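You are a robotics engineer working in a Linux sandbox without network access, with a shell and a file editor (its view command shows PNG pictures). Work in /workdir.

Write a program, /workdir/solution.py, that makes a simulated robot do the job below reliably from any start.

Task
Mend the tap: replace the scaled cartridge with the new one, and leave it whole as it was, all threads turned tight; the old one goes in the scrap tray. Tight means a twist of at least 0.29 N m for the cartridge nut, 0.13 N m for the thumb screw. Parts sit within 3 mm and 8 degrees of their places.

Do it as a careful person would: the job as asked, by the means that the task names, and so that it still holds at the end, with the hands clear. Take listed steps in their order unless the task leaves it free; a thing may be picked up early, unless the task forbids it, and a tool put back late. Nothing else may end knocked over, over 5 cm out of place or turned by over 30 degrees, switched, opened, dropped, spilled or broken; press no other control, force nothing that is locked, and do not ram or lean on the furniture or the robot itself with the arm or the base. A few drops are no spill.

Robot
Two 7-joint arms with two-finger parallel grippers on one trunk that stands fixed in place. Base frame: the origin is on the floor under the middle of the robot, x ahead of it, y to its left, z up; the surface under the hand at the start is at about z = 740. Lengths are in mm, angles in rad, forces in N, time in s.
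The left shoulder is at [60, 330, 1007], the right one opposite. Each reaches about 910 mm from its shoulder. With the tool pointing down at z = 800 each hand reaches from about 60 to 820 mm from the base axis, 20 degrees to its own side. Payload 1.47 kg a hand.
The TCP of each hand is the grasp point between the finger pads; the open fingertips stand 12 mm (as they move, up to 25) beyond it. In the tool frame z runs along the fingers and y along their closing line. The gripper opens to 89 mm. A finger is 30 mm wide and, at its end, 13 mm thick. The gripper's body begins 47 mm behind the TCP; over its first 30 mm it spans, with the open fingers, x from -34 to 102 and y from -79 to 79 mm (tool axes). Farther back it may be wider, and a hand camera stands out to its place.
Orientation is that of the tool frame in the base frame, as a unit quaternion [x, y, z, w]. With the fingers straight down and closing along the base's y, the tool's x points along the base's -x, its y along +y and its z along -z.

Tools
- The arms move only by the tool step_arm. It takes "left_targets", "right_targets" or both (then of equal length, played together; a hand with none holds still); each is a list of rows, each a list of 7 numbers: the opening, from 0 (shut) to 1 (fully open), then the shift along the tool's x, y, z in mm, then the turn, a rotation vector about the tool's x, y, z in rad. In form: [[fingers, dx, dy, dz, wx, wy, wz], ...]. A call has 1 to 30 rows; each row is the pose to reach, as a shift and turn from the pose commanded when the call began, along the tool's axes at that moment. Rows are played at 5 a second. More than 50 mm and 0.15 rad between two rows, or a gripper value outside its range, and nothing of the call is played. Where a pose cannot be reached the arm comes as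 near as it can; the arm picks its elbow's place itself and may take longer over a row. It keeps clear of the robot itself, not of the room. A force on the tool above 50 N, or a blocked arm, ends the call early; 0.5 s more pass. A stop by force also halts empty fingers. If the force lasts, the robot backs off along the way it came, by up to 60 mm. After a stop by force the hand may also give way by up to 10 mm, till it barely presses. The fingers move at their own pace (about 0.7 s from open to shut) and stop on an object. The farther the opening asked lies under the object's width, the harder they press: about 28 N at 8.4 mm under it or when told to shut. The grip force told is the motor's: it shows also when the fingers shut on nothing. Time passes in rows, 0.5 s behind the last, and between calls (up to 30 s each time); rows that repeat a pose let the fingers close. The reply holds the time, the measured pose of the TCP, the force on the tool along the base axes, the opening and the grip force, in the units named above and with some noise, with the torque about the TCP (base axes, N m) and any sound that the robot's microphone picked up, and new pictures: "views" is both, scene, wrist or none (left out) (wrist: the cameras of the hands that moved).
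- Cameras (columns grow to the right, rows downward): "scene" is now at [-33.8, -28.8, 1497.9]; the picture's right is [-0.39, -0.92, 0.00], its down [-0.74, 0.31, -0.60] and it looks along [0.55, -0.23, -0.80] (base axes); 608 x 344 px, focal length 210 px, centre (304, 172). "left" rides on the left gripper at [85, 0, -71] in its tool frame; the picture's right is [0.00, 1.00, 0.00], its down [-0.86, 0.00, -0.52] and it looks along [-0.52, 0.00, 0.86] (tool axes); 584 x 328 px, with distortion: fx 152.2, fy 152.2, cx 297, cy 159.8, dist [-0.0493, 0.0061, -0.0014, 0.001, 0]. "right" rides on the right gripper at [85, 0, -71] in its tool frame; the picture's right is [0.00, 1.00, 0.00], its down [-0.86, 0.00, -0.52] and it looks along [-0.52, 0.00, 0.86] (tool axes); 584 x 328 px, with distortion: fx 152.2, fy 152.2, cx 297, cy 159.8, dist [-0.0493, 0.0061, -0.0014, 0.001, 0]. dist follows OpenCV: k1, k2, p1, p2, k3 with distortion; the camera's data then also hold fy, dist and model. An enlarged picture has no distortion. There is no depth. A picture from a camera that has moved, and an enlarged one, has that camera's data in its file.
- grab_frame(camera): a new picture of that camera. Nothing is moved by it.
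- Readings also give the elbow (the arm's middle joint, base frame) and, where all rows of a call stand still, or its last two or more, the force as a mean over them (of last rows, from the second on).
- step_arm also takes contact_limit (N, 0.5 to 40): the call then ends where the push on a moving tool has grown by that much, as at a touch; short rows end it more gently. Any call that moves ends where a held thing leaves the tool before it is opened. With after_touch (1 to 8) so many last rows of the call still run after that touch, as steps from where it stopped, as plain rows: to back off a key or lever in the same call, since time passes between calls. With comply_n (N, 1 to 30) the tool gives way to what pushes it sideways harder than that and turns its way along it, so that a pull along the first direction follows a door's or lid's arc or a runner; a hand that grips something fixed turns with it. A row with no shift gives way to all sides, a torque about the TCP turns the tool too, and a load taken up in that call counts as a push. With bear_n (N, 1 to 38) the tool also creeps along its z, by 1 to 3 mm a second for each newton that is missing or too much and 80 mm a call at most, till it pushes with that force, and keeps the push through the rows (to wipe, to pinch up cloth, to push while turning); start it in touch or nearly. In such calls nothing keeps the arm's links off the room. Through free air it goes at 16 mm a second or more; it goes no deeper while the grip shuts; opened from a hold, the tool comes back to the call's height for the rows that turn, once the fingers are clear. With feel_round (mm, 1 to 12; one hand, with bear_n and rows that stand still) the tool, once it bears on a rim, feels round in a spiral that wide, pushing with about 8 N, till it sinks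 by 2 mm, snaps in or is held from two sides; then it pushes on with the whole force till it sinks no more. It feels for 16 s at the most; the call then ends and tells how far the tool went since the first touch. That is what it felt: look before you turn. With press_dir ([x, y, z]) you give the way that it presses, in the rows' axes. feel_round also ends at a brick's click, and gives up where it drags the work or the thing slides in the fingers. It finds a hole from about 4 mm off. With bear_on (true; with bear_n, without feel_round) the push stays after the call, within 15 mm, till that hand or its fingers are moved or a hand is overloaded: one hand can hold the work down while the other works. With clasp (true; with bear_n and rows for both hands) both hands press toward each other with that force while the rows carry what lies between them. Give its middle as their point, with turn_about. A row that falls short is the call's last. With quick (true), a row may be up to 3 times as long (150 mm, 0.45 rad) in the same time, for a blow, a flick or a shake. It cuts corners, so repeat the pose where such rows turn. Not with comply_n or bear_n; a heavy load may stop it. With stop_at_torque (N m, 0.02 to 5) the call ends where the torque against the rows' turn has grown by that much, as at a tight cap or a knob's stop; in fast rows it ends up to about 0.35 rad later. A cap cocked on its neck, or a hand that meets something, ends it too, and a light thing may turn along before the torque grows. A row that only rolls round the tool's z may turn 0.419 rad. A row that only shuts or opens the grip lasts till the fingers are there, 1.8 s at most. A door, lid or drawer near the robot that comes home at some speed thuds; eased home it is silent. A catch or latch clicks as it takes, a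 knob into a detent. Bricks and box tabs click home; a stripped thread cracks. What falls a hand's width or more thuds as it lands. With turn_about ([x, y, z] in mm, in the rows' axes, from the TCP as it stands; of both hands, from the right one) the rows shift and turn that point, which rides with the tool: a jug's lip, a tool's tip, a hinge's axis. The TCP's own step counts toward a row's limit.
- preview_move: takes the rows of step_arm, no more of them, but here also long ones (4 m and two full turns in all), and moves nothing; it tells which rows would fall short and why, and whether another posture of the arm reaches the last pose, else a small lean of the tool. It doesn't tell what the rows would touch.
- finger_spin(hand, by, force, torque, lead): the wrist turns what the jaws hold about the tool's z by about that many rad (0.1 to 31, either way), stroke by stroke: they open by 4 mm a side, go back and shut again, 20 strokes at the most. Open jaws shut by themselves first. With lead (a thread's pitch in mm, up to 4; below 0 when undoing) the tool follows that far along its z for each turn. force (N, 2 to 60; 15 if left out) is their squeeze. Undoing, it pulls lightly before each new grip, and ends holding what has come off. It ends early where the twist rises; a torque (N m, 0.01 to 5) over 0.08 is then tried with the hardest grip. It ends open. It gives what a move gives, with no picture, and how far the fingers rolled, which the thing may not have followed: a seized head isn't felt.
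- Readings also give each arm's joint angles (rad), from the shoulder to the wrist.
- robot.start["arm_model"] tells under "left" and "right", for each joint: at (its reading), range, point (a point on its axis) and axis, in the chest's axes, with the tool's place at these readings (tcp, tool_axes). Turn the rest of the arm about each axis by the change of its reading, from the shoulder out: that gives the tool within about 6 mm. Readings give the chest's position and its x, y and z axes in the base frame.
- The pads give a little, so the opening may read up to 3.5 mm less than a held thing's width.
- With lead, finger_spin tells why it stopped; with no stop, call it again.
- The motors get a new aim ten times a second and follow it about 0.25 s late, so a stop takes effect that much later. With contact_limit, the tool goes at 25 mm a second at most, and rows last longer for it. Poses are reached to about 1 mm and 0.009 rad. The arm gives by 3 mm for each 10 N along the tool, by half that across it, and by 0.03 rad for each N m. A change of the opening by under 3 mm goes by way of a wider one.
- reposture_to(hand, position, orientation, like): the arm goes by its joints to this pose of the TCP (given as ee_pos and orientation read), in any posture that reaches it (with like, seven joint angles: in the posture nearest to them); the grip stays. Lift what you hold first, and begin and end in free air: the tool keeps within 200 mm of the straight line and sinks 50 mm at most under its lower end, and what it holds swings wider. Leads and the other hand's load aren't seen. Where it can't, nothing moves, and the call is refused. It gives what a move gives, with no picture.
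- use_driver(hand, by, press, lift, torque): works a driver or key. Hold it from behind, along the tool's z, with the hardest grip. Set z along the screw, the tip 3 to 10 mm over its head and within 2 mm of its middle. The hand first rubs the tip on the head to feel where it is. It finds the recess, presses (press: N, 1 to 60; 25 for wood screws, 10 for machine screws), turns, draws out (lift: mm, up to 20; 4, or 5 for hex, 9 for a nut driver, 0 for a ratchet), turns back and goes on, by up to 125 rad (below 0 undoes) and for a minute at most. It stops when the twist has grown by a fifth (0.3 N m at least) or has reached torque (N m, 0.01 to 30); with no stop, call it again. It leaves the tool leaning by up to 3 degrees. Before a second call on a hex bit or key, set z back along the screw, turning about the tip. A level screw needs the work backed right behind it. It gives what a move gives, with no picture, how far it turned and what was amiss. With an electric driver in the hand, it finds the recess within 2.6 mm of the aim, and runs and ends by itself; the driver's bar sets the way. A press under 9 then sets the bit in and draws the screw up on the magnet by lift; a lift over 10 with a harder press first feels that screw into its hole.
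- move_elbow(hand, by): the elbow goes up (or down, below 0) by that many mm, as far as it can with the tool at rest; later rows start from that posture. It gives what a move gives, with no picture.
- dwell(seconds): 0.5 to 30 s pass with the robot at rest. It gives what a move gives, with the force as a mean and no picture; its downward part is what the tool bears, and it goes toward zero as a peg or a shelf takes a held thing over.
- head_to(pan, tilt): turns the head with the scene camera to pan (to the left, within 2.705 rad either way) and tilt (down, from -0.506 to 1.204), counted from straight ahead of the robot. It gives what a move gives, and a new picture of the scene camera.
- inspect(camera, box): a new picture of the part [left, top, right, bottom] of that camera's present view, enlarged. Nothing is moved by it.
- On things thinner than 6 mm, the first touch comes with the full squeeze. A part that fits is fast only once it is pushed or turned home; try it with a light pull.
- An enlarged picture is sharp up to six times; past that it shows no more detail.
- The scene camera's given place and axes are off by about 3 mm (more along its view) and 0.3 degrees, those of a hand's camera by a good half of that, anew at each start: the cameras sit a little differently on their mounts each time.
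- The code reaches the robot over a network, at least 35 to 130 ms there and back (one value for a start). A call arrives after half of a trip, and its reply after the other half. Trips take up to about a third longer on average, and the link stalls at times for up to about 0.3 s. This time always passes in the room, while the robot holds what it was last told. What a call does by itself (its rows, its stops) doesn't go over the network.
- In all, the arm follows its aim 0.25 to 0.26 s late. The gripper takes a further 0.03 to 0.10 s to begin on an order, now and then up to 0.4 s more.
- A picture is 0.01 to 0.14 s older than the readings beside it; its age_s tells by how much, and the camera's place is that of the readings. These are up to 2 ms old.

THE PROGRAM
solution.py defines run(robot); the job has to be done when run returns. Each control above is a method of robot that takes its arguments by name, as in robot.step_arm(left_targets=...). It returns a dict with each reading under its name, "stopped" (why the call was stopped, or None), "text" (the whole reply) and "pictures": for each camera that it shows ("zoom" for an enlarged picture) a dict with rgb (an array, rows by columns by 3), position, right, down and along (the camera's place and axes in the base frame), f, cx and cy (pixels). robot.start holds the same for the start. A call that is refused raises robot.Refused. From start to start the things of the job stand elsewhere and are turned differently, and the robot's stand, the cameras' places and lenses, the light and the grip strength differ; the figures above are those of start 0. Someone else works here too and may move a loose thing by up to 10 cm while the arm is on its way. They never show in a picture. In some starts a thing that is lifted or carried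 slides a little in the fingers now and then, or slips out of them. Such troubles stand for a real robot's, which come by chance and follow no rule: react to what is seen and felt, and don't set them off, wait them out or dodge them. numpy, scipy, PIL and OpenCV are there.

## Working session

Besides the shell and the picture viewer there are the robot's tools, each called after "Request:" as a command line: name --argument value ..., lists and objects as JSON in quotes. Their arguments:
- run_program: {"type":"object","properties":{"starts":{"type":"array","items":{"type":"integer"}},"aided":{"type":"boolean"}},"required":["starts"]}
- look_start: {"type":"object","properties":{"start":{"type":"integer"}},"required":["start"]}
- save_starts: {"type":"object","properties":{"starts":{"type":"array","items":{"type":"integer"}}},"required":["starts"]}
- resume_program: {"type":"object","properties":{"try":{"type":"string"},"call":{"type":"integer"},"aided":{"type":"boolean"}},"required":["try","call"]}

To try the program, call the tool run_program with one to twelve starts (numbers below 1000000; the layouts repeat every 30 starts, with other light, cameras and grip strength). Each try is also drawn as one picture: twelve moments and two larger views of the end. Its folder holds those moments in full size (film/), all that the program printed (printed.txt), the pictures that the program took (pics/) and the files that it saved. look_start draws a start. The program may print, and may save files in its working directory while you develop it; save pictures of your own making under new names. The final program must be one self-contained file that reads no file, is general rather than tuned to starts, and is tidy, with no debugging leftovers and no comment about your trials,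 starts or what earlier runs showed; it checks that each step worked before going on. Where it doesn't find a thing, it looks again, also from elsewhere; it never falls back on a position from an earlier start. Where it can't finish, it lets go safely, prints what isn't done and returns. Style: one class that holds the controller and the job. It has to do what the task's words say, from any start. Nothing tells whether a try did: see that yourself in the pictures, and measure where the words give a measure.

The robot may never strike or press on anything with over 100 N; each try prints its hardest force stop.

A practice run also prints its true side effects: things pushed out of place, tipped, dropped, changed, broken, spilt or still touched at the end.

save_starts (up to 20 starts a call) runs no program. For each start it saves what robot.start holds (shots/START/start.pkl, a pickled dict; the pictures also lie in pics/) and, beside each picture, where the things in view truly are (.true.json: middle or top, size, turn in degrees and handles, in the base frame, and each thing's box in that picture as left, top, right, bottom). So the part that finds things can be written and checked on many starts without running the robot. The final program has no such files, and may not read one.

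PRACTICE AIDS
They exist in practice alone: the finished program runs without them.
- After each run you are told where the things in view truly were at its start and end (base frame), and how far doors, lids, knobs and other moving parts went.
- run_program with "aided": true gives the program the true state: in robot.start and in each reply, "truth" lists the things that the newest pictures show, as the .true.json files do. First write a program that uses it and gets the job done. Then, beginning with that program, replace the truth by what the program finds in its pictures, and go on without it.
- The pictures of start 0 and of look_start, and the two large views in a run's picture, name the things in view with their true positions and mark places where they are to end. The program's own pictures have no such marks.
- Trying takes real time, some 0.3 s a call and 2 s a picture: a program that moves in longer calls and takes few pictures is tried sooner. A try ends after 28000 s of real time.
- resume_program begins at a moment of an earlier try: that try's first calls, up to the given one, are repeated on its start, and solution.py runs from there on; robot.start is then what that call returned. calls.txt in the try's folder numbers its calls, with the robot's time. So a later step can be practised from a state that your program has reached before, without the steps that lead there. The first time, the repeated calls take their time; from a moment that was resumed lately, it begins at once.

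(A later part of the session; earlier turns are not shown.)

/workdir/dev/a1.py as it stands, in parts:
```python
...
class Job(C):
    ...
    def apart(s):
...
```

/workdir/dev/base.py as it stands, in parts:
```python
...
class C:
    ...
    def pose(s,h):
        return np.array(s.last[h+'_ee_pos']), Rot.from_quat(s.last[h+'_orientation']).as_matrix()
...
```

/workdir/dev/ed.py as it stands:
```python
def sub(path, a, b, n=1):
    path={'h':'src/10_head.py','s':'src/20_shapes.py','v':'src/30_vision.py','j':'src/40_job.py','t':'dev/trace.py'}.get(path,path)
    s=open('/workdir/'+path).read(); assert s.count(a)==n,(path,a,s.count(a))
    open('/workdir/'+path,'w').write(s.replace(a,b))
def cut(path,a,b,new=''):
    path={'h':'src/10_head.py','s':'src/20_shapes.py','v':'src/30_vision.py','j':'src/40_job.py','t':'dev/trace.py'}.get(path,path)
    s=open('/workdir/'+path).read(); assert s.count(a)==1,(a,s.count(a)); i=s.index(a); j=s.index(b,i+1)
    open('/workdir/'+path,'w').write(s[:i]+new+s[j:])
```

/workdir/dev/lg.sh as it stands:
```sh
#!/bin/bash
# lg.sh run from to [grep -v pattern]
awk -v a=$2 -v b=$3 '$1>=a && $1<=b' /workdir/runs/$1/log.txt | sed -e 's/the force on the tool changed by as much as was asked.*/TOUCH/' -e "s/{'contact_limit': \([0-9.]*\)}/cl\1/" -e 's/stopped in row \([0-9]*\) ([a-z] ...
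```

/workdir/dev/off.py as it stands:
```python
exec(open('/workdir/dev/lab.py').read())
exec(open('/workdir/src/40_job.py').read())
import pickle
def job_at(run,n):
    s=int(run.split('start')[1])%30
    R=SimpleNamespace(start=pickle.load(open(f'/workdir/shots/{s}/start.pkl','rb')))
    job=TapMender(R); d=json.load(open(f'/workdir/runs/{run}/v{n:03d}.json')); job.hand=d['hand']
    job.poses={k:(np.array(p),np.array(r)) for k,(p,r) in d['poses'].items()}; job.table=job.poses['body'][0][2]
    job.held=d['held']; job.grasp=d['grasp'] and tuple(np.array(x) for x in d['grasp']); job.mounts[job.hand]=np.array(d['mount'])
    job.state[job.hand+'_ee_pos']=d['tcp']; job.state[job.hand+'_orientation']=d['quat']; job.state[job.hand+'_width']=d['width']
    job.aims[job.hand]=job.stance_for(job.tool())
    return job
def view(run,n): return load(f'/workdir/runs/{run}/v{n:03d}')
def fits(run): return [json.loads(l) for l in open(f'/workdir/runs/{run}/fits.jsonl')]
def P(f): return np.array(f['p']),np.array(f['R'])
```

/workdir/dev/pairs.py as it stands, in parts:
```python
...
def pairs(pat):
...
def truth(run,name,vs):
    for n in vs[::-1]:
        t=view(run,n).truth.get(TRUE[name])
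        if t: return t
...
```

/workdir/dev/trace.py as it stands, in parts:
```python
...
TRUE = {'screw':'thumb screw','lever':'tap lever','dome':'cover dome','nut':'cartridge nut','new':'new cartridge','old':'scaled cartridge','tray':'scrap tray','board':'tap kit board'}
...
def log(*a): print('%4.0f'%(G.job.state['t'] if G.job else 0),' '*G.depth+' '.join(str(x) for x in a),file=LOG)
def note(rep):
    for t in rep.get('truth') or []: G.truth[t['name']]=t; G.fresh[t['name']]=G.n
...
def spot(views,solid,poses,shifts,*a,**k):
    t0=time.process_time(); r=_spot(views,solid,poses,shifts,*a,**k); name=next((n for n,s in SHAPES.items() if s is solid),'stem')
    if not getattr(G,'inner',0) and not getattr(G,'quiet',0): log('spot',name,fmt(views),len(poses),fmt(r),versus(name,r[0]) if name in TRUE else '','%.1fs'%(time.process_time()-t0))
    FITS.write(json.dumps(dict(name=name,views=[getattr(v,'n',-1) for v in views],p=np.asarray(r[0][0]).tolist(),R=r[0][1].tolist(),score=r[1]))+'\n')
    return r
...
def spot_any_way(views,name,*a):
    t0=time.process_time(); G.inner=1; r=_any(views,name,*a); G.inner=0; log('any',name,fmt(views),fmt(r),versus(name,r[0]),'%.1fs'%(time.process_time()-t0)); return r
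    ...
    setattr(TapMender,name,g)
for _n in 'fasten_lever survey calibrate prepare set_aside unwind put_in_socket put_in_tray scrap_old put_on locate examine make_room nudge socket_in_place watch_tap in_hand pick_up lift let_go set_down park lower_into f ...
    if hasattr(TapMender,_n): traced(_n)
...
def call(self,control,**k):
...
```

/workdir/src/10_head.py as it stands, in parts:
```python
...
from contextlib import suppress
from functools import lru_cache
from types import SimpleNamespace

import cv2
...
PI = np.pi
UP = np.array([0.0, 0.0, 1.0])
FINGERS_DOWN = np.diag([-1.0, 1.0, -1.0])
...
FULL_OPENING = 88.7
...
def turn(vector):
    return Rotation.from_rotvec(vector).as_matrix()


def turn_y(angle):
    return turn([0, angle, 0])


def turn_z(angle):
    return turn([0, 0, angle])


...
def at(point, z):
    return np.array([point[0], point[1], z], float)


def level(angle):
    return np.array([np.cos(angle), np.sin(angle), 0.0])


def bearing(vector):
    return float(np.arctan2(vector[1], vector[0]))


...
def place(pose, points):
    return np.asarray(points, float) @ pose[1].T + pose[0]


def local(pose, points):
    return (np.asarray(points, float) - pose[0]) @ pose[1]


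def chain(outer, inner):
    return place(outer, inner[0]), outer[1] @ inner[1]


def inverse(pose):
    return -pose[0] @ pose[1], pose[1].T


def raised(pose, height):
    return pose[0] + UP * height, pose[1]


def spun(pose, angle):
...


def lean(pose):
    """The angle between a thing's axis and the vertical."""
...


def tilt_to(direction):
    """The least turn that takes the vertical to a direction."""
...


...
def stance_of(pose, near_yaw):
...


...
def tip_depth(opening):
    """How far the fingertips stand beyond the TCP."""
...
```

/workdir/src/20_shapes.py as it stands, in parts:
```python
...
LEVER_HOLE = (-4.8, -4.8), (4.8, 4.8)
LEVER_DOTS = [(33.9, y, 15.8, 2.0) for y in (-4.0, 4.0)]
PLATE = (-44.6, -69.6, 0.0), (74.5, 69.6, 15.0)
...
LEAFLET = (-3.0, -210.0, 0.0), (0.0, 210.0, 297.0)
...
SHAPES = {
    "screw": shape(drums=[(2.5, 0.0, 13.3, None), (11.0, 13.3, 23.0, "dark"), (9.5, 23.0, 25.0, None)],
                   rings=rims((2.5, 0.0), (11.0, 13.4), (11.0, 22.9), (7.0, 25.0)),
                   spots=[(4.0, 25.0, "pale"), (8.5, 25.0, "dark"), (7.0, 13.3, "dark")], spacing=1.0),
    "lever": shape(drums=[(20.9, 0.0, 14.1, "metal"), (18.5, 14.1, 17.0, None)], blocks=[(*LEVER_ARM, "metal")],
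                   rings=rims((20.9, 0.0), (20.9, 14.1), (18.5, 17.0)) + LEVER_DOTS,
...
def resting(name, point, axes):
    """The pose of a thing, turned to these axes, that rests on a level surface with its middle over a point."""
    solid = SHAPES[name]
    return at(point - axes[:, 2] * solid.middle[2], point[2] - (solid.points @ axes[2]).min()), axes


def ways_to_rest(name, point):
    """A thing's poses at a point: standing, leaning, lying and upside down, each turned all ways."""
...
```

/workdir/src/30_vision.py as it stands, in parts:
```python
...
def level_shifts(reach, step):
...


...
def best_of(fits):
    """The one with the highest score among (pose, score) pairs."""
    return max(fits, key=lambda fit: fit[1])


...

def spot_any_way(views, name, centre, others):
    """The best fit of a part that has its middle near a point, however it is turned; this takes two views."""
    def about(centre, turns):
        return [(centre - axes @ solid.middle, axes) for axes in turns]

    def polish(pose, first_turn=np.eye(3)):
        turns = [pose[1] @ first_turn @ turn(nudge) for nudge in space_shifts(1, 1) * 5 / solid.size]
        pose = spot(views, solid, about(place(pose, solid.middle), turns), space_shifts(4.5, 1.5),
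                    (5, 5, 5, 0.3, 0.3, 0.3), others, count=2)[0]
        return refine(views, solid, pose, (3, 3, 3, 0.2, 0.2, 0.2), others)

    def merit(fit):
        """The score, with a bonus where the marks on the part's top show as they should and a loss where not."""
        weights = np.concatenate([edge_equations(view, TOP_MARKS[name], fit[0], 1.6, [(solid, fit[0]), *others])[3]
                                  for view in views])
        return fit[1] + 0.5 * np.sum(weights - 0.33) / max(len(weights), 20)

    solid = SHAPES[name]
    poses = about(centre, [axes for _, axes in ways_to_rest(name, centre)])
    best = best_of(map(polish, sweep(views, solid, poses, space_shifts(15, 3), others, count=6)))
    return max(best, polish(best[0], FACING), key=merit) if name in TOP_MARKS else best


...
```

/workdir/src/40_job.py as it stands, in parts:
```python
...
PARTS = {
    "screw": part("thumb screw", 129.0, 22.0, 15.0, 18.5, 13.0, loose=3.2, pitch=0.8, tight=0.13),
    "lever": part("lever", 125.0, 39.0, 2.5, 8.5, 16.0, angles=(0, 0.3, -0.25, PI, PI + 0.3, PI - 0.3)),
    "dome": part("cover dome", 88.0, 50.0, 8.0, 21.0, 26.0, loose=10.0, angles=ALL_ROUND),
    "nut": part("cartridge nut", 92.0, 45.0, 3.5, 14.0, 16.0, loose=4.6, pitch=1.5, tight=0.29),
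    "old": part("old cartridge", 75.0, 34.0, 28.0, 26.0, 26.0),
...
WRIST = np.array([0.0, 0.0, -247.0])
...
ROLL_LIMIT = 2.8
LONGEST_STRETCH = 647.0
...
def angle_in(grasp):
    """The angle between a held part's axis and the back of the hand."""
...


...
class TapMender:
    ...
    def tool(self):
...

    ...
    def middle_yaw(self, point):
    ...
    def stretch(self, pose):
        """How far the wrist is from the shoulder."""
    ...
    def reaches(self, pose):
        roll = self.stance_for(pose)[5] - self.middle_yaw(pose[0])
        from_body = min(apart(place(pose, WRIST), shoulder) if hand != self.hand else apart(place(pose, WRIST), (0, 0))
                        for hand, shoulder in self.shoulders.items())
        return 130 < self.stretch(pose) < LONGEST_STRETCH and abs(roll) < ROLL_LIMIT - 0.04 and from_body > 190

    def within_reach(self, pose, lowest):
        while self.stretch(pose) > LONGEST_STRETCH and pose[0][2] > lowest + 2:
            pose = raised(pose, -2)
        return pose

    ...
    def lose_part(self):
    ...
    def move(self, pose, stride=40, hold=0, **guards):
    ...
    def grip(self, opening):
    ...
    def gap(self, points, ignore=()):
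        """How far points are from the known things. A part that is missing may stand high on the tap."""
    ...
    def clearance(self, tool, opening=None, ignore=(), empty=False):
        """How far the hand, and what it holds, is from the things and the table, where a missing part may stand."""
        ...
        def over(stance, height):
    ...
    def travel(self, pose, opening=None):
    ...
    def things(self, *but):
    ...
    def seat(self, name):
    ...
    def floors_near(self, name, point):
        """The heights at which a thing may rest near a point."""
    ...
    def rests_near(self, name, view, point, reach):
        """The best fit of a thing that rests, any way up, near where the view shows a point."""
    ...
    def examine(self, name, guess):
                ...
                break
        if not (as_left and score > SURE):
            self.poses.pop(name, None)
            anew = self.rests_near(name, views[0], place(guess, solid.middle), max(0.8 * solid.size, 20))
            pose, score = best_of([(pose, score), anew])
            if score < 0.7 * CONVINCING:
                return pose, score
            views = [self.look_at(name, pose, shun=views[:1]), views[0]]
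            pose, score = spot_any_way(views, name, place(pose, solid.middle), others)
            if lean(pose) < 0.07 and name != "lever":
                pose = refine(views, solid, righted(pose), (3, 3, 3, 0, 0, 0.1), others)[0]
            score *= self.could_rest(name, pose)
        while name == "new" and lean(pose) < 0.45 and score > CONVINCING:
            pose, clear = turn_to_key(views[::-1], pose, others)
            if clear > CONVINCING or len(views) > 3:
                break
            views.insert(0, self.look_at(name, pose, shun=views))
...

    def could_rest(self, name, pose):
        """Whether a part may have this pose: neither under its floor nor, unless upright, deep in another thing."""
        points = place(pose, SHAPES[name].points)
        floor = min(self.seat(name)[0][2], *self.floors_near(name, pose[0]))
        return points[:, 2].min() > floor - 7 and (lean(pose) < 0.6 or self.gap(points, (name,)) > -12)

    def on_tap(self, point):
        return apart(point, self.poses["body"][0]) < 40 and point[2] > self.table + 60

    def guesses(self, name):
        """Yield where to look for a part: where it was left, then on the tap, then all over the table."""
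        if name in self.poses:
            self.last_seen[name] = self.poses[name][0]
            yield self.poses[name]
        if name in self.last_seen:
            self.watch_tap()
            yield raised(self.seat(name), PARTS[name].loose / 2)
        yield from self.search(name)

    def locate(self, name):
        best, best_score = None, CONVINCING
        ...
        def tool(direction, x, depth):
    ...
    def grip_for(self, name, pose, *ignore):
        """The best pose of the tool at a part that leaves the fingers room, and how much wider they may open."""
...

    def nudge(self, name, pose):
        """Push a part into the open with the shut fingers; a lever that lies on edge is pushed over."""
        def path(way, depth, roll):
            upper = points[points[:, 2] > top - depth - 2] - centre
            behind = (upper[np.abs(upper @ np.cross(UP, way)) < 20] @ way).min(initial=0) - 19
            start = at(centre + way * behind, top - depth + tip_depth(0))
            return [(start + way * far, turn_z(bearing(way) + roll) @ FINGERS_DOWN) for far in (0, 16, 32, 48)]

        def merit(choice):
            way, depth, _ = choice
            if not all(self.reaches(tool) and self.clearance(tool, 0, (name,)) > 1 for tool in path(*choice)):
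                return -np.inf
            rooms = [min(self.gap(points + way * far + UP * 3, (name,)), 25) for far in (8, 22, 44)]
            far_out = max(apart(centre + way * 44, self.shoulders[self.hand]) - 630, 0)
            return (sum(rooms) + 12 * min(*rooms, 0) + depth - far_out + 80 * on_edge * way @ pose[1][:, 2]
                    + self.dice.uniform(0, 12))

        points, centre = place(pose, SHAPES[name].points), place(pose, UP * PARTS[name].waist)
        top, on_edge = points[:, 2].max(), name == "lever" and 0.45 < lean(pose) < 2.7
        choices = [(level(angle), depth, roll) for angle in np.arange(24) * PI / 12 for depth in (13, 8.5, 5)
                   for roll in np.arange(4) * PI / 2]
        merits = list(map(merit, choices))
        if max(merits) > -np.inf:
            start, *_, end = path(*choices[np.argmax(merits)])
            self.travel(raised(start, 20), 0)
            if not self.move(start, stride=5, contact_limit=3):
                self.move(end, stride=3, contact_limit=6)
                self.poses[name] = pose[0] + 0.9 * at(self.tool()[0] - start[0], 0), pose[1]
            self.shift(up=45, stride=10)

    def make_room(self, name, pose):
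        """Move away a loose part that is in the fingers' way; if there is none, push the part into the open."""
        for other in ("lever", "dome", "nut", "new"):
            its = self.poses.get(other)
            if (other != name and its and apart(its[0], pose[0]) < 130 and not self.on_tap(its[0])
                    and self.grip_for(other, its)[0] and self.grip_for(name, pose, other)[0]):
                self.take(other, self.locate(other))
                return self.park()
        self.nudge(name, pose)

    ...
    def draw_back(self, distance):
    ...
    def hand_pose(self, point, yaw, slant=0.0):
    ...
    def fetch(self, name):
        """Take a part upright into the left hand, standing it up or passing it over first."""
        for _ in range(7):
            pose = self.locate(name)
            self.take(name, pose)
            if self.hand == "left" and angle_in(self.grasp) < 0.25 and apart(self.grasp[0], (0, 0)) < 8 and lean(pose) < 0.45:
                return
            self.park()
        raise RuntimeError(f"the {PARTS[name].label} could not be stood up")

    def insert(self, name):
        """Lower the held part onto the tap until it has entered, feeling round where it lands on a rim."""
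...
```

```bash
cd /workdir && python3 - <<'EOF'
import sys; sys.path.insert(0,'dev')
from ed import *
sub('s','''LEVER_DOTS =''','''LEVER_HOOKED = np.array([4.5, 0.0, 12.0]), turn_y(0.93)
LEVER_DOTS =''')
sub('v','''def spot_any_way(views, name, centre, others):
    """The best fit of a part that has its middle near a point, however it is turned; this takes two views."""''','''def spot_any_way(views, name, guess, others):
    """The best fit of a part that has its middle near that of a guess, however it is turned; this takes two views."""''')
sub('v','''    solid = SHAPES[name]
    poses = about(centre, [axes for _, axes in ways_to_rest(name, centre)])
''','''    solid = SHAPES[name]
    poses = about(place(guess, solid.middle), [axes for _, axes in (guess, *ways_to_rest(name, guess[0]))])
''')
sub('j','''spot_any_way(views, name, place(pose, solid.middle), others)''','''spot_any_way(views, name, pose, others)''')
cut('j','''    def could_rest(self''','''    def on_tap(self''','''    def could_rest(self, name, pose):
        """Whether a part may have this pose: not under its floor, not drawn on the leaflet and, unless it is
        upright, not deep in another thing."""
        points = place(pose, SHAPES[name].points)
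        floor = min(self.seat(name)[0][2], *self.floors_near(name, pose[0]))
        if "leaflet" in self.poses:
            ahead, aside, _ = local(self.poses["leaflet"], points.mean(0))
            if ahead < 7 and abs(aside) < LEAFLET[1][1]:
                return False
        return points[:, 2].min() > floor - 7 and (lean(pose) < 0.6 or self.gap(points, (name,)) > -12)

''')
sub('j','''        """Yield where to look for a part: where it was left, then on the tap, then all over the table."""''','''        """Yield where to look for a part: where it was left, then on the tap, then all over the table.
        The lever may also hang on the stem by its hole, with its arm down on the spout."""''')
sub('j','''            yield raised(self.seat(name), PARTS[name].loose / 2)
''','''            yield raised(self.seat(name), PARTS[name].loose / 2)
            if name == "lever":
                yield chain(self.seat(name), LEVER_HOOKED)
''')
cut('j','''    def nudge(self''','''    def make_room(self''','''    def nudge(self, name, pose):
        """Push a part into the open with the shut fingers, which lean if they must; a lever on edge is pushed over."""
        def path(way, depth, roll, tilt):
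            upper = points[points[:, 2] > top - depth - 2] - centre
            behind = (upper[np.abs(upper @ np.cross(UP, way)) < 20] @ way).min(initial=0) - 19
            axes = turn(tilt) @ turn_z(bearing(way) + roll) @ FINGERS_DOWN
            tips = at(centre + way * behind, top - depth + 12 * np.linalg.norm(tilt))
            return [(tips + way * far - axes[:, 2] * tip_depth(0), axes) for far in (0, 16, 32, 48)]

        def merit(choice):
            way, depth = choice[:2]
            if not all(self.reaches(tool) and self.clearance(tool, 0, (name,)) > 1 for tool in path(*choice)):
                return -np.inf
            rooms = [min(self.gap(points + way * far + UP * 3, (name,)), 25) for far in (8, 22, 44)]
            far_out = max(apart(centre + way * 44, self.shoulders[self.hand]) - 630, 0)
            return (sum(rooms) + 12 * min(*rooms, 0) + depth - far_out + 80 * on_edge * way @ pose[1][:, 2]
                    + self.dice.uniform(0, 12))

        points, centre = place(pose, SHAPES[name].points), place(pose, UP * PARTS[name].waist)
        top, on_edge = points[:, 2].max(), name == "lever" and 0.45 < lean(pose) < 2.7
        fits = []
        for tilts in ([np.zeros(3)], [0.6 * level(angle) for angle in np.arange(6) * PI / 3]):
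            fits += [(choice, merit(choice)) for choice in product(
                map(level, np.arange(24) * PI / 12), (13, 8.5, 5), np.arange(4) * PI / 2, tilts)]
            choice, score = best_of(fits)
            if score > 40:
                break
        if score > -np.inf:
            start, *_, end = path(*choice)
            self.travel((place(start, -UP * 20), start[1]), 0)
            if not self.move(start, stride=5, contact_limit=3):
                self.move(end, stride=3, contact_limit=6)
                self.poses[name] = pose[0] + 0.9 * at(self.tool()[0] - start[0], 0), pose[1]
            self.draw_back(45)

''')
sub('h','''from functools import lru_cache
''','''from functools import lru_cache
from itertools import product
''')
sub('v','''"""The one with the highest score among (pose, score) pairs."""''','''"""Of pairs that end in a score, the one with the highest."""''')
EOF
cat > dev/t45.py <<'EOF'
exec(open('/workdir/dev/off.py').read())
import re
for run,ns in (('033_start93',(107,106)),('033_start93',(139,138)),('033_start93',(166,165))):
    j=job_at(run,ns[0]); vs=[view(run,n) for n in ns]; g=chain(j.seat('lever'),LEVER_HOOKED); o=j.things('lever')
    p,s=spot(vs[1:],SHAPES['lever'],[spun(g,a) for a in (0,.1,-.1)],level_shifts(14,1),(3,3,.3,.04,.04,.1),o); print(p[0],lean(p),s)
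    print(j.rests_near('lever',vs[1],place(g,SHAPES['lever'].middle),40)[1])
    p,s=spot_any_way(vs,'lever',p,o); print(p[0],lean(p),s,j.could_rest('lever',p),place(p,[34,0,8.5]),vs[0].truth['tap lever']['centre'])
    j.poses['lever']=p; t,play=j.grip_for('lever',p); print(t and (stance_of(t,0),play,angle_in(chain(inverse(t),p))))
for f in fits('033_start93'):
    if f['name']=='lever' and len(f['views'])==2 and f['score']>0.38 and f['p'][0]>700: print(f['views'],f['score'],local(j.poses['leaflet'],place(P(f),SHAPES['lever'].points).mean(0)),j.could_rest('lever',P(f)))
EOF
python3 dev/t45.py & timeout 570 python3 dev/mc.py 30; wait
```

```text
nut up {'-': 1, 'd': 5, 'g': 24} -(48,-11)
[593.09  -0.08 877.97] 0.9348195384838933 0.410248036427891
0.2736140150990635
[592.89   0.33 878.25] 0.9350408217171144 0.49701510269707494 False [565.95  -1.89 855.95] [565.0, -2.0, 855.0]
(array([571.79,  -0.81, 894.45,   0.03,  -0.6 ,   0.05]), 16, 0.33504082171711513)
[591.61  -1.18 877.41] 0.9127147701311306 0.32499866017069146
0.2599852314315598
[592.6    0.15 878.31] 0.9311981081288663 0.48452333720812635 False [565.55  -1.89 856.12] [565.0, -2.0, 855.0]
(array([571.49,  -0.51, 894.53,   0.02,  -0.6 ,   0.03]), 16, 0.3311981081288667)
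[593.18  -0.29 878.  ] 0.9330858908433458 0.5624553322792043
0.28500723485260454
[592.87   0.36 878.54] 0.9325000163216653 0.5176484161588536 False [565.87  -1.87 856.31] [565.0, -2.0, 855.0]
(array([571.78,  -0.76, 894.76,   0.03,  -0.6 ,   0.05]), 16, 0.3325000163216667)
[128, 127] 0.4491029935348516 [ -1.47 105.     9.01] False
[128, 127] 0.39919422599714127 [ -1.62 120.02   8.69] False
[128, 127] 0.4169521837283426 [  1.74 104.92  13.64] False
[128, 127] 0.44566938645624843 [ -2.89 135.95   7.11] False
[128, 127] 0.4134241459565433 [  2.12 109.05  14.11] False
[128, 127] 0.4126820908112242 [-2.96 94.29  6.53] False
[217, 216] 0.41177188986782187 [ -0.81 139.94   9.74] False
[217, 216] 0.42643614295095245 [ -2.56 104.7    7.19] False
[217, 216] 0.4353145349646538 [ -2.33 126.64   7.66] False
[217, 216] 0.4067875063608611 [-2.26 93.2   7.55] False
[217, 216] 0.41619836992558423 [ -0.31 106.4   10.5 ] False
[217, 216] 0.3969248167974567 [  0.12 120.54  11.15] False
[247, 246] 0.42880546370805733 [  4.28 147.01  17.17] False
[247, 246] 0.46238041784758216 [  3.7  101.55  16.26] False
[247, 246] 0.4787522207526109 [  7.89 101.63  22.38] True
[247, 246] 0.43787105391713277 [ -0.54 136.14  10.15] False
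[247, 246] 0.4113995203662952 [  0.41 127.59  11.57] False
[247, 246] 0.411402071935937 [ 10.14 140.97  25.68] True
[266, 265] 0.3918171200174142 [  1.91 133.52  13.74] False
nut down {'-': 1, 'd': 12, 'g': 17} -(57,20)
nut lie {'d': 3, 'g': 21, 'n': 6}
lever up {'X': 1, 'd': 6, 'g': 13, 'n': 10} X(61,-28)
lever down {'d': 7, 'g': 17, 'n': 6}
dome up {'d': 6, 'g': 23, 'n': 1}
dome down {'d': 6, 'g': 24}
dome lie {'g': 22, 'n': 8}
screw lie {'-': 1, 'd': 2, 'g': 13, 'n': 14} -(-35,-20)
screw down {'-': 1, 'd': 3, 'g': 23, 'n': 3} -(-19,32)
new lie {'-': 1, 'd': 3, 'g': 15, 'n': 11} -(46,-13)
new up {'d': 3, 'g': 26, 'n': 1}
```

```bash
cd /workdir && python3 - <<'EOF'
import sys; sys.path.insert(0,'dev')
from ed import *
cut('j','''        points = place(pose, SHAPES[name].points)
        floor = min(self.seat''','''    def on_tap(self''','''        points = place(pose, SHAPES[name].points)
        if "leaflet" in self.poses:
            ahead, aside, _ = local(self.poses["leaflet"], points.mean(0))
            if ahead < 12 and abs(aside) < LEAFLET[1][1]:
                return False
        if lean(pose) < 0.6:
            return points[:, 2].min() > min(self.seat(name)[0][2], *self.floors_near(name, pose[0])) - 7
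        floor = min(self.floors_near(name, at(pose[0], self.table)))
        return points[:, 2].min() > floor - 7 and self.gap(points, (name,)) > -12

''')
sub('j','''            if self.hand == "left" and angle_in(self.grasp) < 0.25 and apart(self.grasp[0], (0, 0)) < 8 and lean(pose) < 0.45:
''','''            on_axis = lean(pose) < 0.45 and angle_in(self.grasp) < 0.25 and np.hypot(*self.grasp[0][:2]) < 8
            if on_axis and self.hand == "left":
''')
cut('j','''        from_body = min(''','''    def within_reach''','''        body = [np.zeros(3), *(shoulder for hand, shoulder in self.shoulders.items() if hand != self.hand)]
        return (130 < self.stretch(pose) < LONGEST_STRETCH and abs(roll) < ROLL_LIMIT - 0.04
                and all(apart(place(pose, WRIST), point) > 190 for point in body))

''')
EOF
W=230 dev/lg.sh 033_start88 195 360 | grep -v " spot \|examine\|is_bare\| any " | sed 's/ F \[[^]]*\] Mz [^ ]*//' | head -64
```

```text
 196 . 14 l [527.2 120.9 1040.6] t0.01 y3.15 [0.8 0.1 -0.4 1.7 0.1 1.3 0.4] w 88.8 0.1 
 203 . 15 l [308.2 168.2 846.3] t0.00 y3.15 [0.8 -0.4 -0.3 2.8 -0.1 0.7 0.7] w 88.8 0.0 
 207 . 9 l [312.2 159.2 845.7] t0.00 y1.24 [1.2 -0.4 -0.6 2.8 -0.4 0.8 -1. ] w 88.8 0.0 
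 207 < locate ([317.8 147.8 750.8] ln1.58 x-2.57 z2.11) ERR[0.4 0.5 -0.3] t90/90 dyaw -87
 207 > pick_up l screw ([317.8 147.8 750.8] ln1.58 x-2.57 z2.11)
 218 . 19 l [300.7 177.3 845.1] t0.48 y5.20 [1. -1. -1.1 3.1 -1.1 0.5 3.1] w 37.5 0.1 {'OOR': "row 15 (row 15: the arm would meet the robot's body; short by 12.0 mm and 0.035 rad)"}
 219 . 15 l [300.9 177.3 845.3] t0.48 y5.20 [1. -1. -1.1 3.1 -1.1 0.5 3.1] w 37.5 0.1 cl5 {'OOR': "row 1 (row 1: the arm would meet the robot's body; short by 5.0 mm and 0.0 rad)"}
 219 ! pick_up RuntimeError('the left arm does not reach')
 219 ! set_aside RuntimeError('the left arm does not reach')
 219 > make_safe l
 220 . 1 l [300.9 177.3 845.3] t0.48 y5.20 [1. -1. -1.1 3.1 -1.1 0.5 3.1] w 51.4 0.0 
 221 . 5 l [300.9 177.3 845.3] t0.48 y5.20 [1. -1. -1.1 3.1 -1.1 0.5 3.1] w 51.4 0.0 {'OOR': "row 1 (row 1: the arm would meet the robot's body; short by 6.0 mm and 0.0 rad)"}
 221 > set_aside l screw
 221 > locate l screw
 221 > unwind l
 226 . 22 l [423.3 101.1 1051.4] t0.01 y2.58 [2.1 -0.7 -1.1 1.9 -0.6 1.5 0.5] w 88.8 0.1 
 228 . move_elbow l [423.3 100.8 1051.4] t0.01 y2.58 [1. -0.2 -0.4 2. -0.1 1.3 0. ] w 88.8 0.0 {'hand': 'left', 'by': 300} {'OOR': 'row 1'}
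 229 . reposture_to l [423.7 100.9 1051.8] t0.01 y2.58 [0.6 -0.2 -0. 2. 0. 1.3 -0. ] w 88.8 0.0 {'hand': 'left', 'position': [423.3, 100.8, 1051.4], 'orientation': [0.96, -0.279, -0.002, 0.003], 'like':
 234 . 22 l [311.4 158.9 803.6] t0.00 y5.20 [-0.1 -0.3 0.7 2.8 0.4 0.6 2.4] w 88.8 0.1 
 239 . 13 l [311.1 157.2 844.1] t0.00 y3.19 [0.3 -0.4 0.3 2.8 0.2 0.7 0.5] w 88.8 0.1 
 239 < locate ([317.6 147. 750.7] ln1.55 x0.58 z2.09) ERR[0.4 -0.1 0. ] t88/90 dyaw 93
 239 > pick_up l screw ([317.6 147. 750.7] ln1.55 x0.58 z2.09)
 248 . 15 l [300.8 176.7 843.6] t0.48 y5.23 [1. -0.9 -1.1 3.1 -1.1 0.5 3.1] w 38.4 0.1 {'OOR': "row 11 (row 11: the arm would meet the robot's body; short by 11.0 mm and 0.0 rad)"}
 249 . 15 l [300.6 175.7 841.5] t0.48 y5.23 [1. -0.9 -1.1 3.1 -1.1 0.5 3.1] w 38.4 0.1 cl5 {'OOR': "row 2 (row 2: the arm would meet the robot's body; short by 7.0 mm and 0.0 rad)"}
 249 ! pick_up RuntimeError('the left arm does not reach')
 249 ! set_aside RuntimeError('the left arm does not reach')
 249 > make_safe l
 250 . 1 l [300.6 175.7 841.5] t0.48 y5.23 [1. -0.9 -1.1 3.1 -1.1 0.5 3.1] w 52.6 0.0 
 251 . 4 l [300.6 175.7 841.5] t0.48 y5.23 [1. -0.9 -1.1 3.1 -1.1 0.5 3.1] w 52.6 0.1 {'OOR': "row 1 (row 1: the arm would meet the robot's body; short by 9.0 mm and 0.0 rad)"}
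 251 > set_aside l screw
 251 > locate l screw
 251 > unwind l
 256 . 22 l [420.9 97.9 1050.4] t0.00 y2.57 [2.1 -0.7 -1.1 1.9 -0.6 1.5 0.5] w 88.3 0.1 
 258 . move_elbow l [420.6 97.9 1050.4] t0.00 y2.57 [1.6 -0.3 -0.9 2. -0.2 1.4 0.2] w 88.3 0.1 {'hand': 'left', 'by': 300} {'OOR': 'row 1'}
 260 . reposture_to l [420.2 97.8 1050.9] t0.00 y2.57 [0.6 -0.2 -0. 2. -0. 1.3 0. ] w 88.3 0.1 {'hand': 'left', 'position': [420.6, 97.9, 1050.4], 'orientation': [0.96, -0.281, 0.001, 0.0], 'like': [0.5
 265 . 22 l [311.3 158.1 804.4] t0.00 y5.23 [-0.1 -0.3 0.7 2.8 0.4 0.6 2.4] w 88.3 0.1 
 270 . 13 l [311.7 157. 843.4] t0.00 y3.19 [0.3 -0.4 0.3 2.8 0.2 0.7 0.5] w 88.3 0.0 
 270 < locate ([317.8 147.2 750.3] ln1.54 x-2.70 z2.09) ERR[0.6 -0. -0.3] t88/90 dyaw -94
 270 > pick_up l screw ([317.8 147.2 750.3] ln1.54 x-2.70 z2.09)
 270 > nudge l screw ([317.8 147.2 750.3] ln1.54 x-2.70 z2.09)
 282 . 11 l [282.5 147. 791.4] t0.01 y3.66 [0.3 -0.3 0.5 2.9 0.2 0.5 1.1] w 0.0 21.6 
 283 . 4 l [283.2 147.4 773.5] t0.01 y3.66 [0.2 -0.2 0.5 2.9 0.2 0.4 1.1] w 0.0 21.5 cl3 
 287 . 16 l [323.7 172.6 773.8] t0.00 y3.67 [0.1 -0.1 0.4 2.8 0.1 0.4 1. ] w 0.0 21.8 cl6 
 288 . 5 l [323.5 172.4 818.8] t0.00 y3.67 [0.2 -0.3 0.4 2.8 0.2 0.6 0.9] w 0.0 21.2 
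 288 ! pick_up RuntimeError('the fingers had no room at the thumb screw')
 288 ! set_aside RuntimeError('the fingers had no room at the thumb screw')
 288 > make_safe l
 290 . 1 l [323.9 172.5 818.1] t0.00 y3.67 [0.2 -0.3 0.4 2.8 0.2 0.6 0.9] w 29.9 0.0 
 291 . 4 l [324.4 172.1 857.9] t0.00 y3.67 [0.2 -0.4 0.4 2.8 0.2 0.8 0.9] w 29.9 0.0 
 291 > set_aside l screw
 291 > locate l screw
 293 . 9 l [348.2 180.4 804.3] t0.00 y3.66 [0.1 -0.2 0.4 2.8 0.1 0.5 0.9] w 88.2 0.1 
 298 . 12 l [349.8 180.5 843.7] t0.00 y5.26 [-0.1 -0.3 0.6 2.7 0.3 0.7 2.4] w 88.2 0.1 
 298 < locate ([355.5 169.5 749.7] ln1.55 x2.12 z2.10) ERR[0.2 0.2 -1. ] t88/90 dyaw -178
 298 > pick_up l screw ([355.5 169.5 749.7] ln1.55 x2.12 z2.10)
 306 . 11 l [336.3 201.6 790.3] t0.60 y5.24 [1.4 -0.6 -1.3 3.1 0.3 -0.2 1.8] w 37.6 0.0 
 307 . 5 l [343.4 190.4 772. ] t0.60 y5.24 [1.7 -0.6 -1.6 3.1 0.3 -0.3 1.8] w 37.6 0.0 cl5 
 309 . 1 l [342.9 190.3 772. ] t0.60 y5.24 [1.7 -0.6 -1.6 3.1 0.3 -0.3 1.8] w 21.5 28.0 
 309 > lift l
 310 . 3 l [343.7 190.5 787.3] t0.60 y5.25 [1.6 -0.6 -1.4 3.1 0.4 -0.3 1.8] w 21.5 27.9 cl35 
 310 > park l
 310 > put_in_socket l
 310 ! put_in_socket RuntimeError('there is no room for the hand at the socket')
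 310 ! park RuntimeError('there is no room for the hand at the socket')
```

```bash
cd /workdir && cat > dev/t46.py <<'EOF'
exec(open('/workdir/dev/off.py').read())
j=job_at('033_start92',106)
for p,t,y in (([300.7,177.3,845],0.48,5.2),([306,167,822],0.48,5.2),([336.3,201.6,790.3],0.6,5.24),([343.4,190.4,772],0.6,5.24),([283,147,773],0,3.66),([308,168,846],0,3.15)):
    ax=turn(tilt_to(np.cos(t)*UP+np.sin(t)*level(2.1)))@turn_z(y)@FINGERS_DOWN; print(j.stretch((np.array(p,float),ax)),np.linalg.norm(place((np.array(p,float),ax),WRIST)-j.shoulders['left']))
EOF
python3 dev/t46.py
cat > dev/drop2.py <<'EOF'


G.limit = 2300; G.rng = np.random.default_rng(); G.dropped = {}
G.victims = set(G.rng.choice(['screw', 'lever', 'dome', 'nut', 'new', 'lever', 'screw', 'nut'], 3, replace=False))
def dropper(fname):
    f = getattr(TapMender, fname)
    def g(self, *a):
        name = self.held
        if name in G.victims and name not in G.dropped and self.hand == 'left' and angle_in(self.grasp) < 0.3 and (fname == 'insert' or G.rng.random() < 0.4):
            G.dropped[name] = 1; tap = self.poses['body']
            while 1:
                q = np.array([G.rng.uniform(-30, 120), G.rng.uniform(-60, 60), 0])
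                if name == 'lever' and G.rng.random() < 0.3: q[:] = 0; break
                if np.hypot(*q[:2]) > 35: break
            yaw = self.middle_yaw(tap[0]) + G.rng.uniform(-2, 2) if q.any() else 0.0
            tool = self.hand_pose(place(tap, q + UP * 15), yaw) if q.any() else chain(raised(self.seat(name), 22), inverse(self.grasp))
            while q.any() and min(self.clearance(raised(tool, h)) for h in range(0, 100, 8)) < 5: tool = raised(tool, 4)
            self.travel(tool)
            self.grip(PARTS[name].width + 8) if False else None
            rows = self.rows([self.aims[self.hand]] * 2)
            for row in rows: row[0] = (PARTS[name].width + 8) / FULL_OPENING
            self.call("step_arm", left_targets=rows, views="none"); self.call("dwell", seconds=1.5)
            note(self.robot.grab_frame(camera='scene')); note(self.robot.grab_frame(camera='left')); t = G.truth[TRUE[name]]
            log('DROP', name, 'from', place(self.tool(), self.grasp[0]), 'to', t['centre'], 'tilt', t['tilt'], 'tap', tap[0], 'rel', local(tap, t['centre']))
            self.lose_part()
        return f(self, *a)
    setattr(TapMender, fname, g)
dropper('park'); dropper('insert')
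EOF
sed -i "s/'fasten_lever survey/'way_out fasten_lever survey/" dev/trace.py; grep -n "_any(" dev/trace.py | head -2
```

```text
123.38267840364114 199.09261389263852
128.15263143340297 201.8263616378287
137.855317237963 206.24931867708696
151.5965410095734 215.91947341183723
212.64890297762622 288.54576760021973
236.17608782348773 308.213010757171
32:    t0=time.process_time(); G.inner=1; r=_any(views,name,*a); G.inner=0; log('any',name,fmt(views),fmt(r),versus(name,r[0]),'%.1fs'%(time.process_time()-t0)); return r
```

```bash
cd /workdir; cat dev/build.sh; cat dev/drop2.py; wc -l src/*; cat src/10_head.py
```

```text
#!/bin/bash
# build.sh [final | experiment files...]
cd /workdir
if [ "$1" = final ]; then cat src/*.py > solution.py; else cat src/*.py dev/trace.py "$@" > solution.py; fi
python3 -c "import ast;ast.parse(open('solution.py').read())" && wc -l solution.py


G.limit = 2300; G.rng = np.random.default_rng(); G.dropped = {}
G.victims = set(G.rng.choice(['screw', 'lever', 'dome', 'nut', 'new', 'lever', 'screw', 'nut'], 3, replace=False))
def dropper(fname):
    f = getattr(TapMender, fname)
    def g(self, *a):
        name = self.held
        if name in G.victims and name not in G.dropped and self.hand == 'left' and angle_in(self.grasp) < 0.3 and (fname == 'insert' or G.rng.random() < 0.4):
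            G.dropped[name] = 1; tap = self.poses['body']
            while 1:
                q = np.array([G.rng.uniform(-30, 120), G.rng.uniform(-60, 60), 0])
                if name == 'lever' and G.rng.random() < 0.3: q[:] = 0; break
                if np.hypot(*q[:2]) > 35: break
            yaw = self.middle_yaw(tap[0]) + G.rng.uniform(-2, 2) if q.any() else 0.0
            tool = self.hand_pose(place(tap, q + UP * 15), yaw) if q.any() else chain(raised(self.seat(name), 22), inverse(self.grasp))
            while q.any() and min(self.clearance(raised(tool, h)) for h in range(0, 100, 8)) < 5: tool = raised(tool, 4)
            self.travel(tool)
            self.grip(PARTS[name].width + 8) if False else None
            rows = self.rows([self.aims[self.hand]] * 2)
            for row in rows: row[0] = (PARTS[name].width + 8) / FULL_OPENING
            self.call("step_arm", left_targets=rows, views="none"); self.call("dwell", seconds=1.5)
            note(self.robot.grab_frame(camera='scene')); note(self.robot.grab_frame(camera='left')); t = G.truth[TRUE[name]]
            log('DROP', name, 'from', place(self.tool(), self.grasp[0]), 'to', t['centre'], 'tilt', t['tilt'], 'tap', tap[0], 'rel', local(tap, t['centre']))
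            self.lose_part()
        return f(self, *a)
    setattr(TapMender, fname, g)
dropper('park'); dropper('insert')
  128 src/10_head.py
  184 src/20_shapes.py
  375 src/30_vision.py
 1145 src/40_job.py
 1832 total
"""Replace the cartridge of a mixer tap, with two arms and their hand cameras.

Lengths are in mm and angles in rad. A pose is a pair (origin, axes). Each thing has its origin in
the middle of its underside, z up its axis and x toward its key, arm or spout. A stance is a pose of
the hand as six numbers: position, tilt about the base's x and y, and a yaw that counts whole turns.
"""
from contextlib import suppress
from functools import lru_cache
from itertools import product
from types import SimpleNamespace

import cv2
import numpy as np
from scipy.optimize import least_squares
from scipy.spatial.transform import Rotation

PI = np.pi
UP = np.array([0.0, 0.0, 1.0])
FINGERS_DOWN = np.diag([-1.0, 1.0, -1.0])
FACING = np.diag([1.0, -1.0, -1.0])
FULL_OPENING = 88.7


# ---------------------------------------------------------------- geometry

def turn(vector):
    return Rotation.from_rotvec(vector).as_matrix()


def turn_y(angle):
    return turn([0, angle, 0])


def turn_z(angle):
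    return turn([0, 0, angle])


def turn_of(axes):
    return Rotation.from_matrix(axes).as_rotvec()


def wrap(angle):
    return (angle + PI) % (2 * PI) - PI


def at(point, z):
    return np.array([point[0], point[1], z], float)


def level(angle):
    return np.array([np.cos(angle), np.sin(angle), 0.0])


def bearing(vector):
    return float(np.arctan2(vector[1], vector[0]))


def apart(a, b):
    """The distance of two points as seen from above."""
    return float(np.hypot(a[0] - b[0], a[1] - b[1]))


def place(pose, points):
    return np.asarray(points, float) @ pose[1].T + pose[0]


def local(pose, points):
    return (np.asarray(points, float) - pose[0]) @ pose[1]


def chain(outer, inner):
    return place(outer, inner[0]), outer[1] @ inner[1]


def inverse(pose):
    return -pose[0] @ pose[1], pose[1].T


def raised(pose, height):
    return pose[0] + UP * height, pose[1]


def spun(pose, angle):
    return pose[0], pose[1] @ turn_z(angle)


def lean(pose):
    """The angle between a thing's axis and the vertical."""
    return float(np.arccos(np.clip(pose[1][2, 2], -1, 1)))


def tilt_to(direction):
    """The least turn that takes the vertical to a direction."""
    axis = np.cross(UP, direction)
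    return axis / max(np.linalg.norm(axis), 1e-9) * np.arccos(np.clip(direction[2], -1, 1))


def righted(pose):
    return pose[0], turn(-tilt_to(pose[1][:, 2])) @ pose[1]


def pose_of(stance):
    return stance[:3].copy(), turn(at(stance[3:5], 0)) @ turn_z(stance[5]) @ FINGERS_DOWN


def stance_of(pose, near_yaw):
    tilt = tilt_to(-pose[1][:, 2])
    yaw = bearing(-(turn(-tilt) @ pose[1])[:, 0])
    return np.array([*pose[0], *tilt[:2], near_yaw + wrap(yaw - near_yaw)])


def between(start, end, stride):
    """Stances from one to another within the limits of a row; a long way begins and ends gently."""
    change = end - start
    shift, tilt = np.linalg.norm(change[:3]), np.linalg.norm(change[3:5])
    count = max(shift / stride, tilt / 0.1, 1.0)
    rolling = apart(start, end) < 0.01 and tilt < 1e-4 and shift < 6
    count = int(np.ceil(max(count, abs(change[5]) / 0.41 if rolling else np.hypot(tilt, change[5]) / 0.14)))
    steps = np.r_[0.5, np.ones(max(count - 1, 1)), 0.5, 0.2] if shift > 25 and stride > 10 else np.ones(count)
    return [start + change * share for share in np.cumsum(steps) / steps.sum()]


def tip_depth(opening):
    """How far the fingertips stand beyond the TCP."""
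    return float(np.interp(opening, [0, 11, 22, 31, 40, 49, 58, 71, FULL_OPENING],
                           [24.5, 25.3, 25.2, 24.9, 24.2, 23.2, 21.6, 18.5, 12.3]))
```

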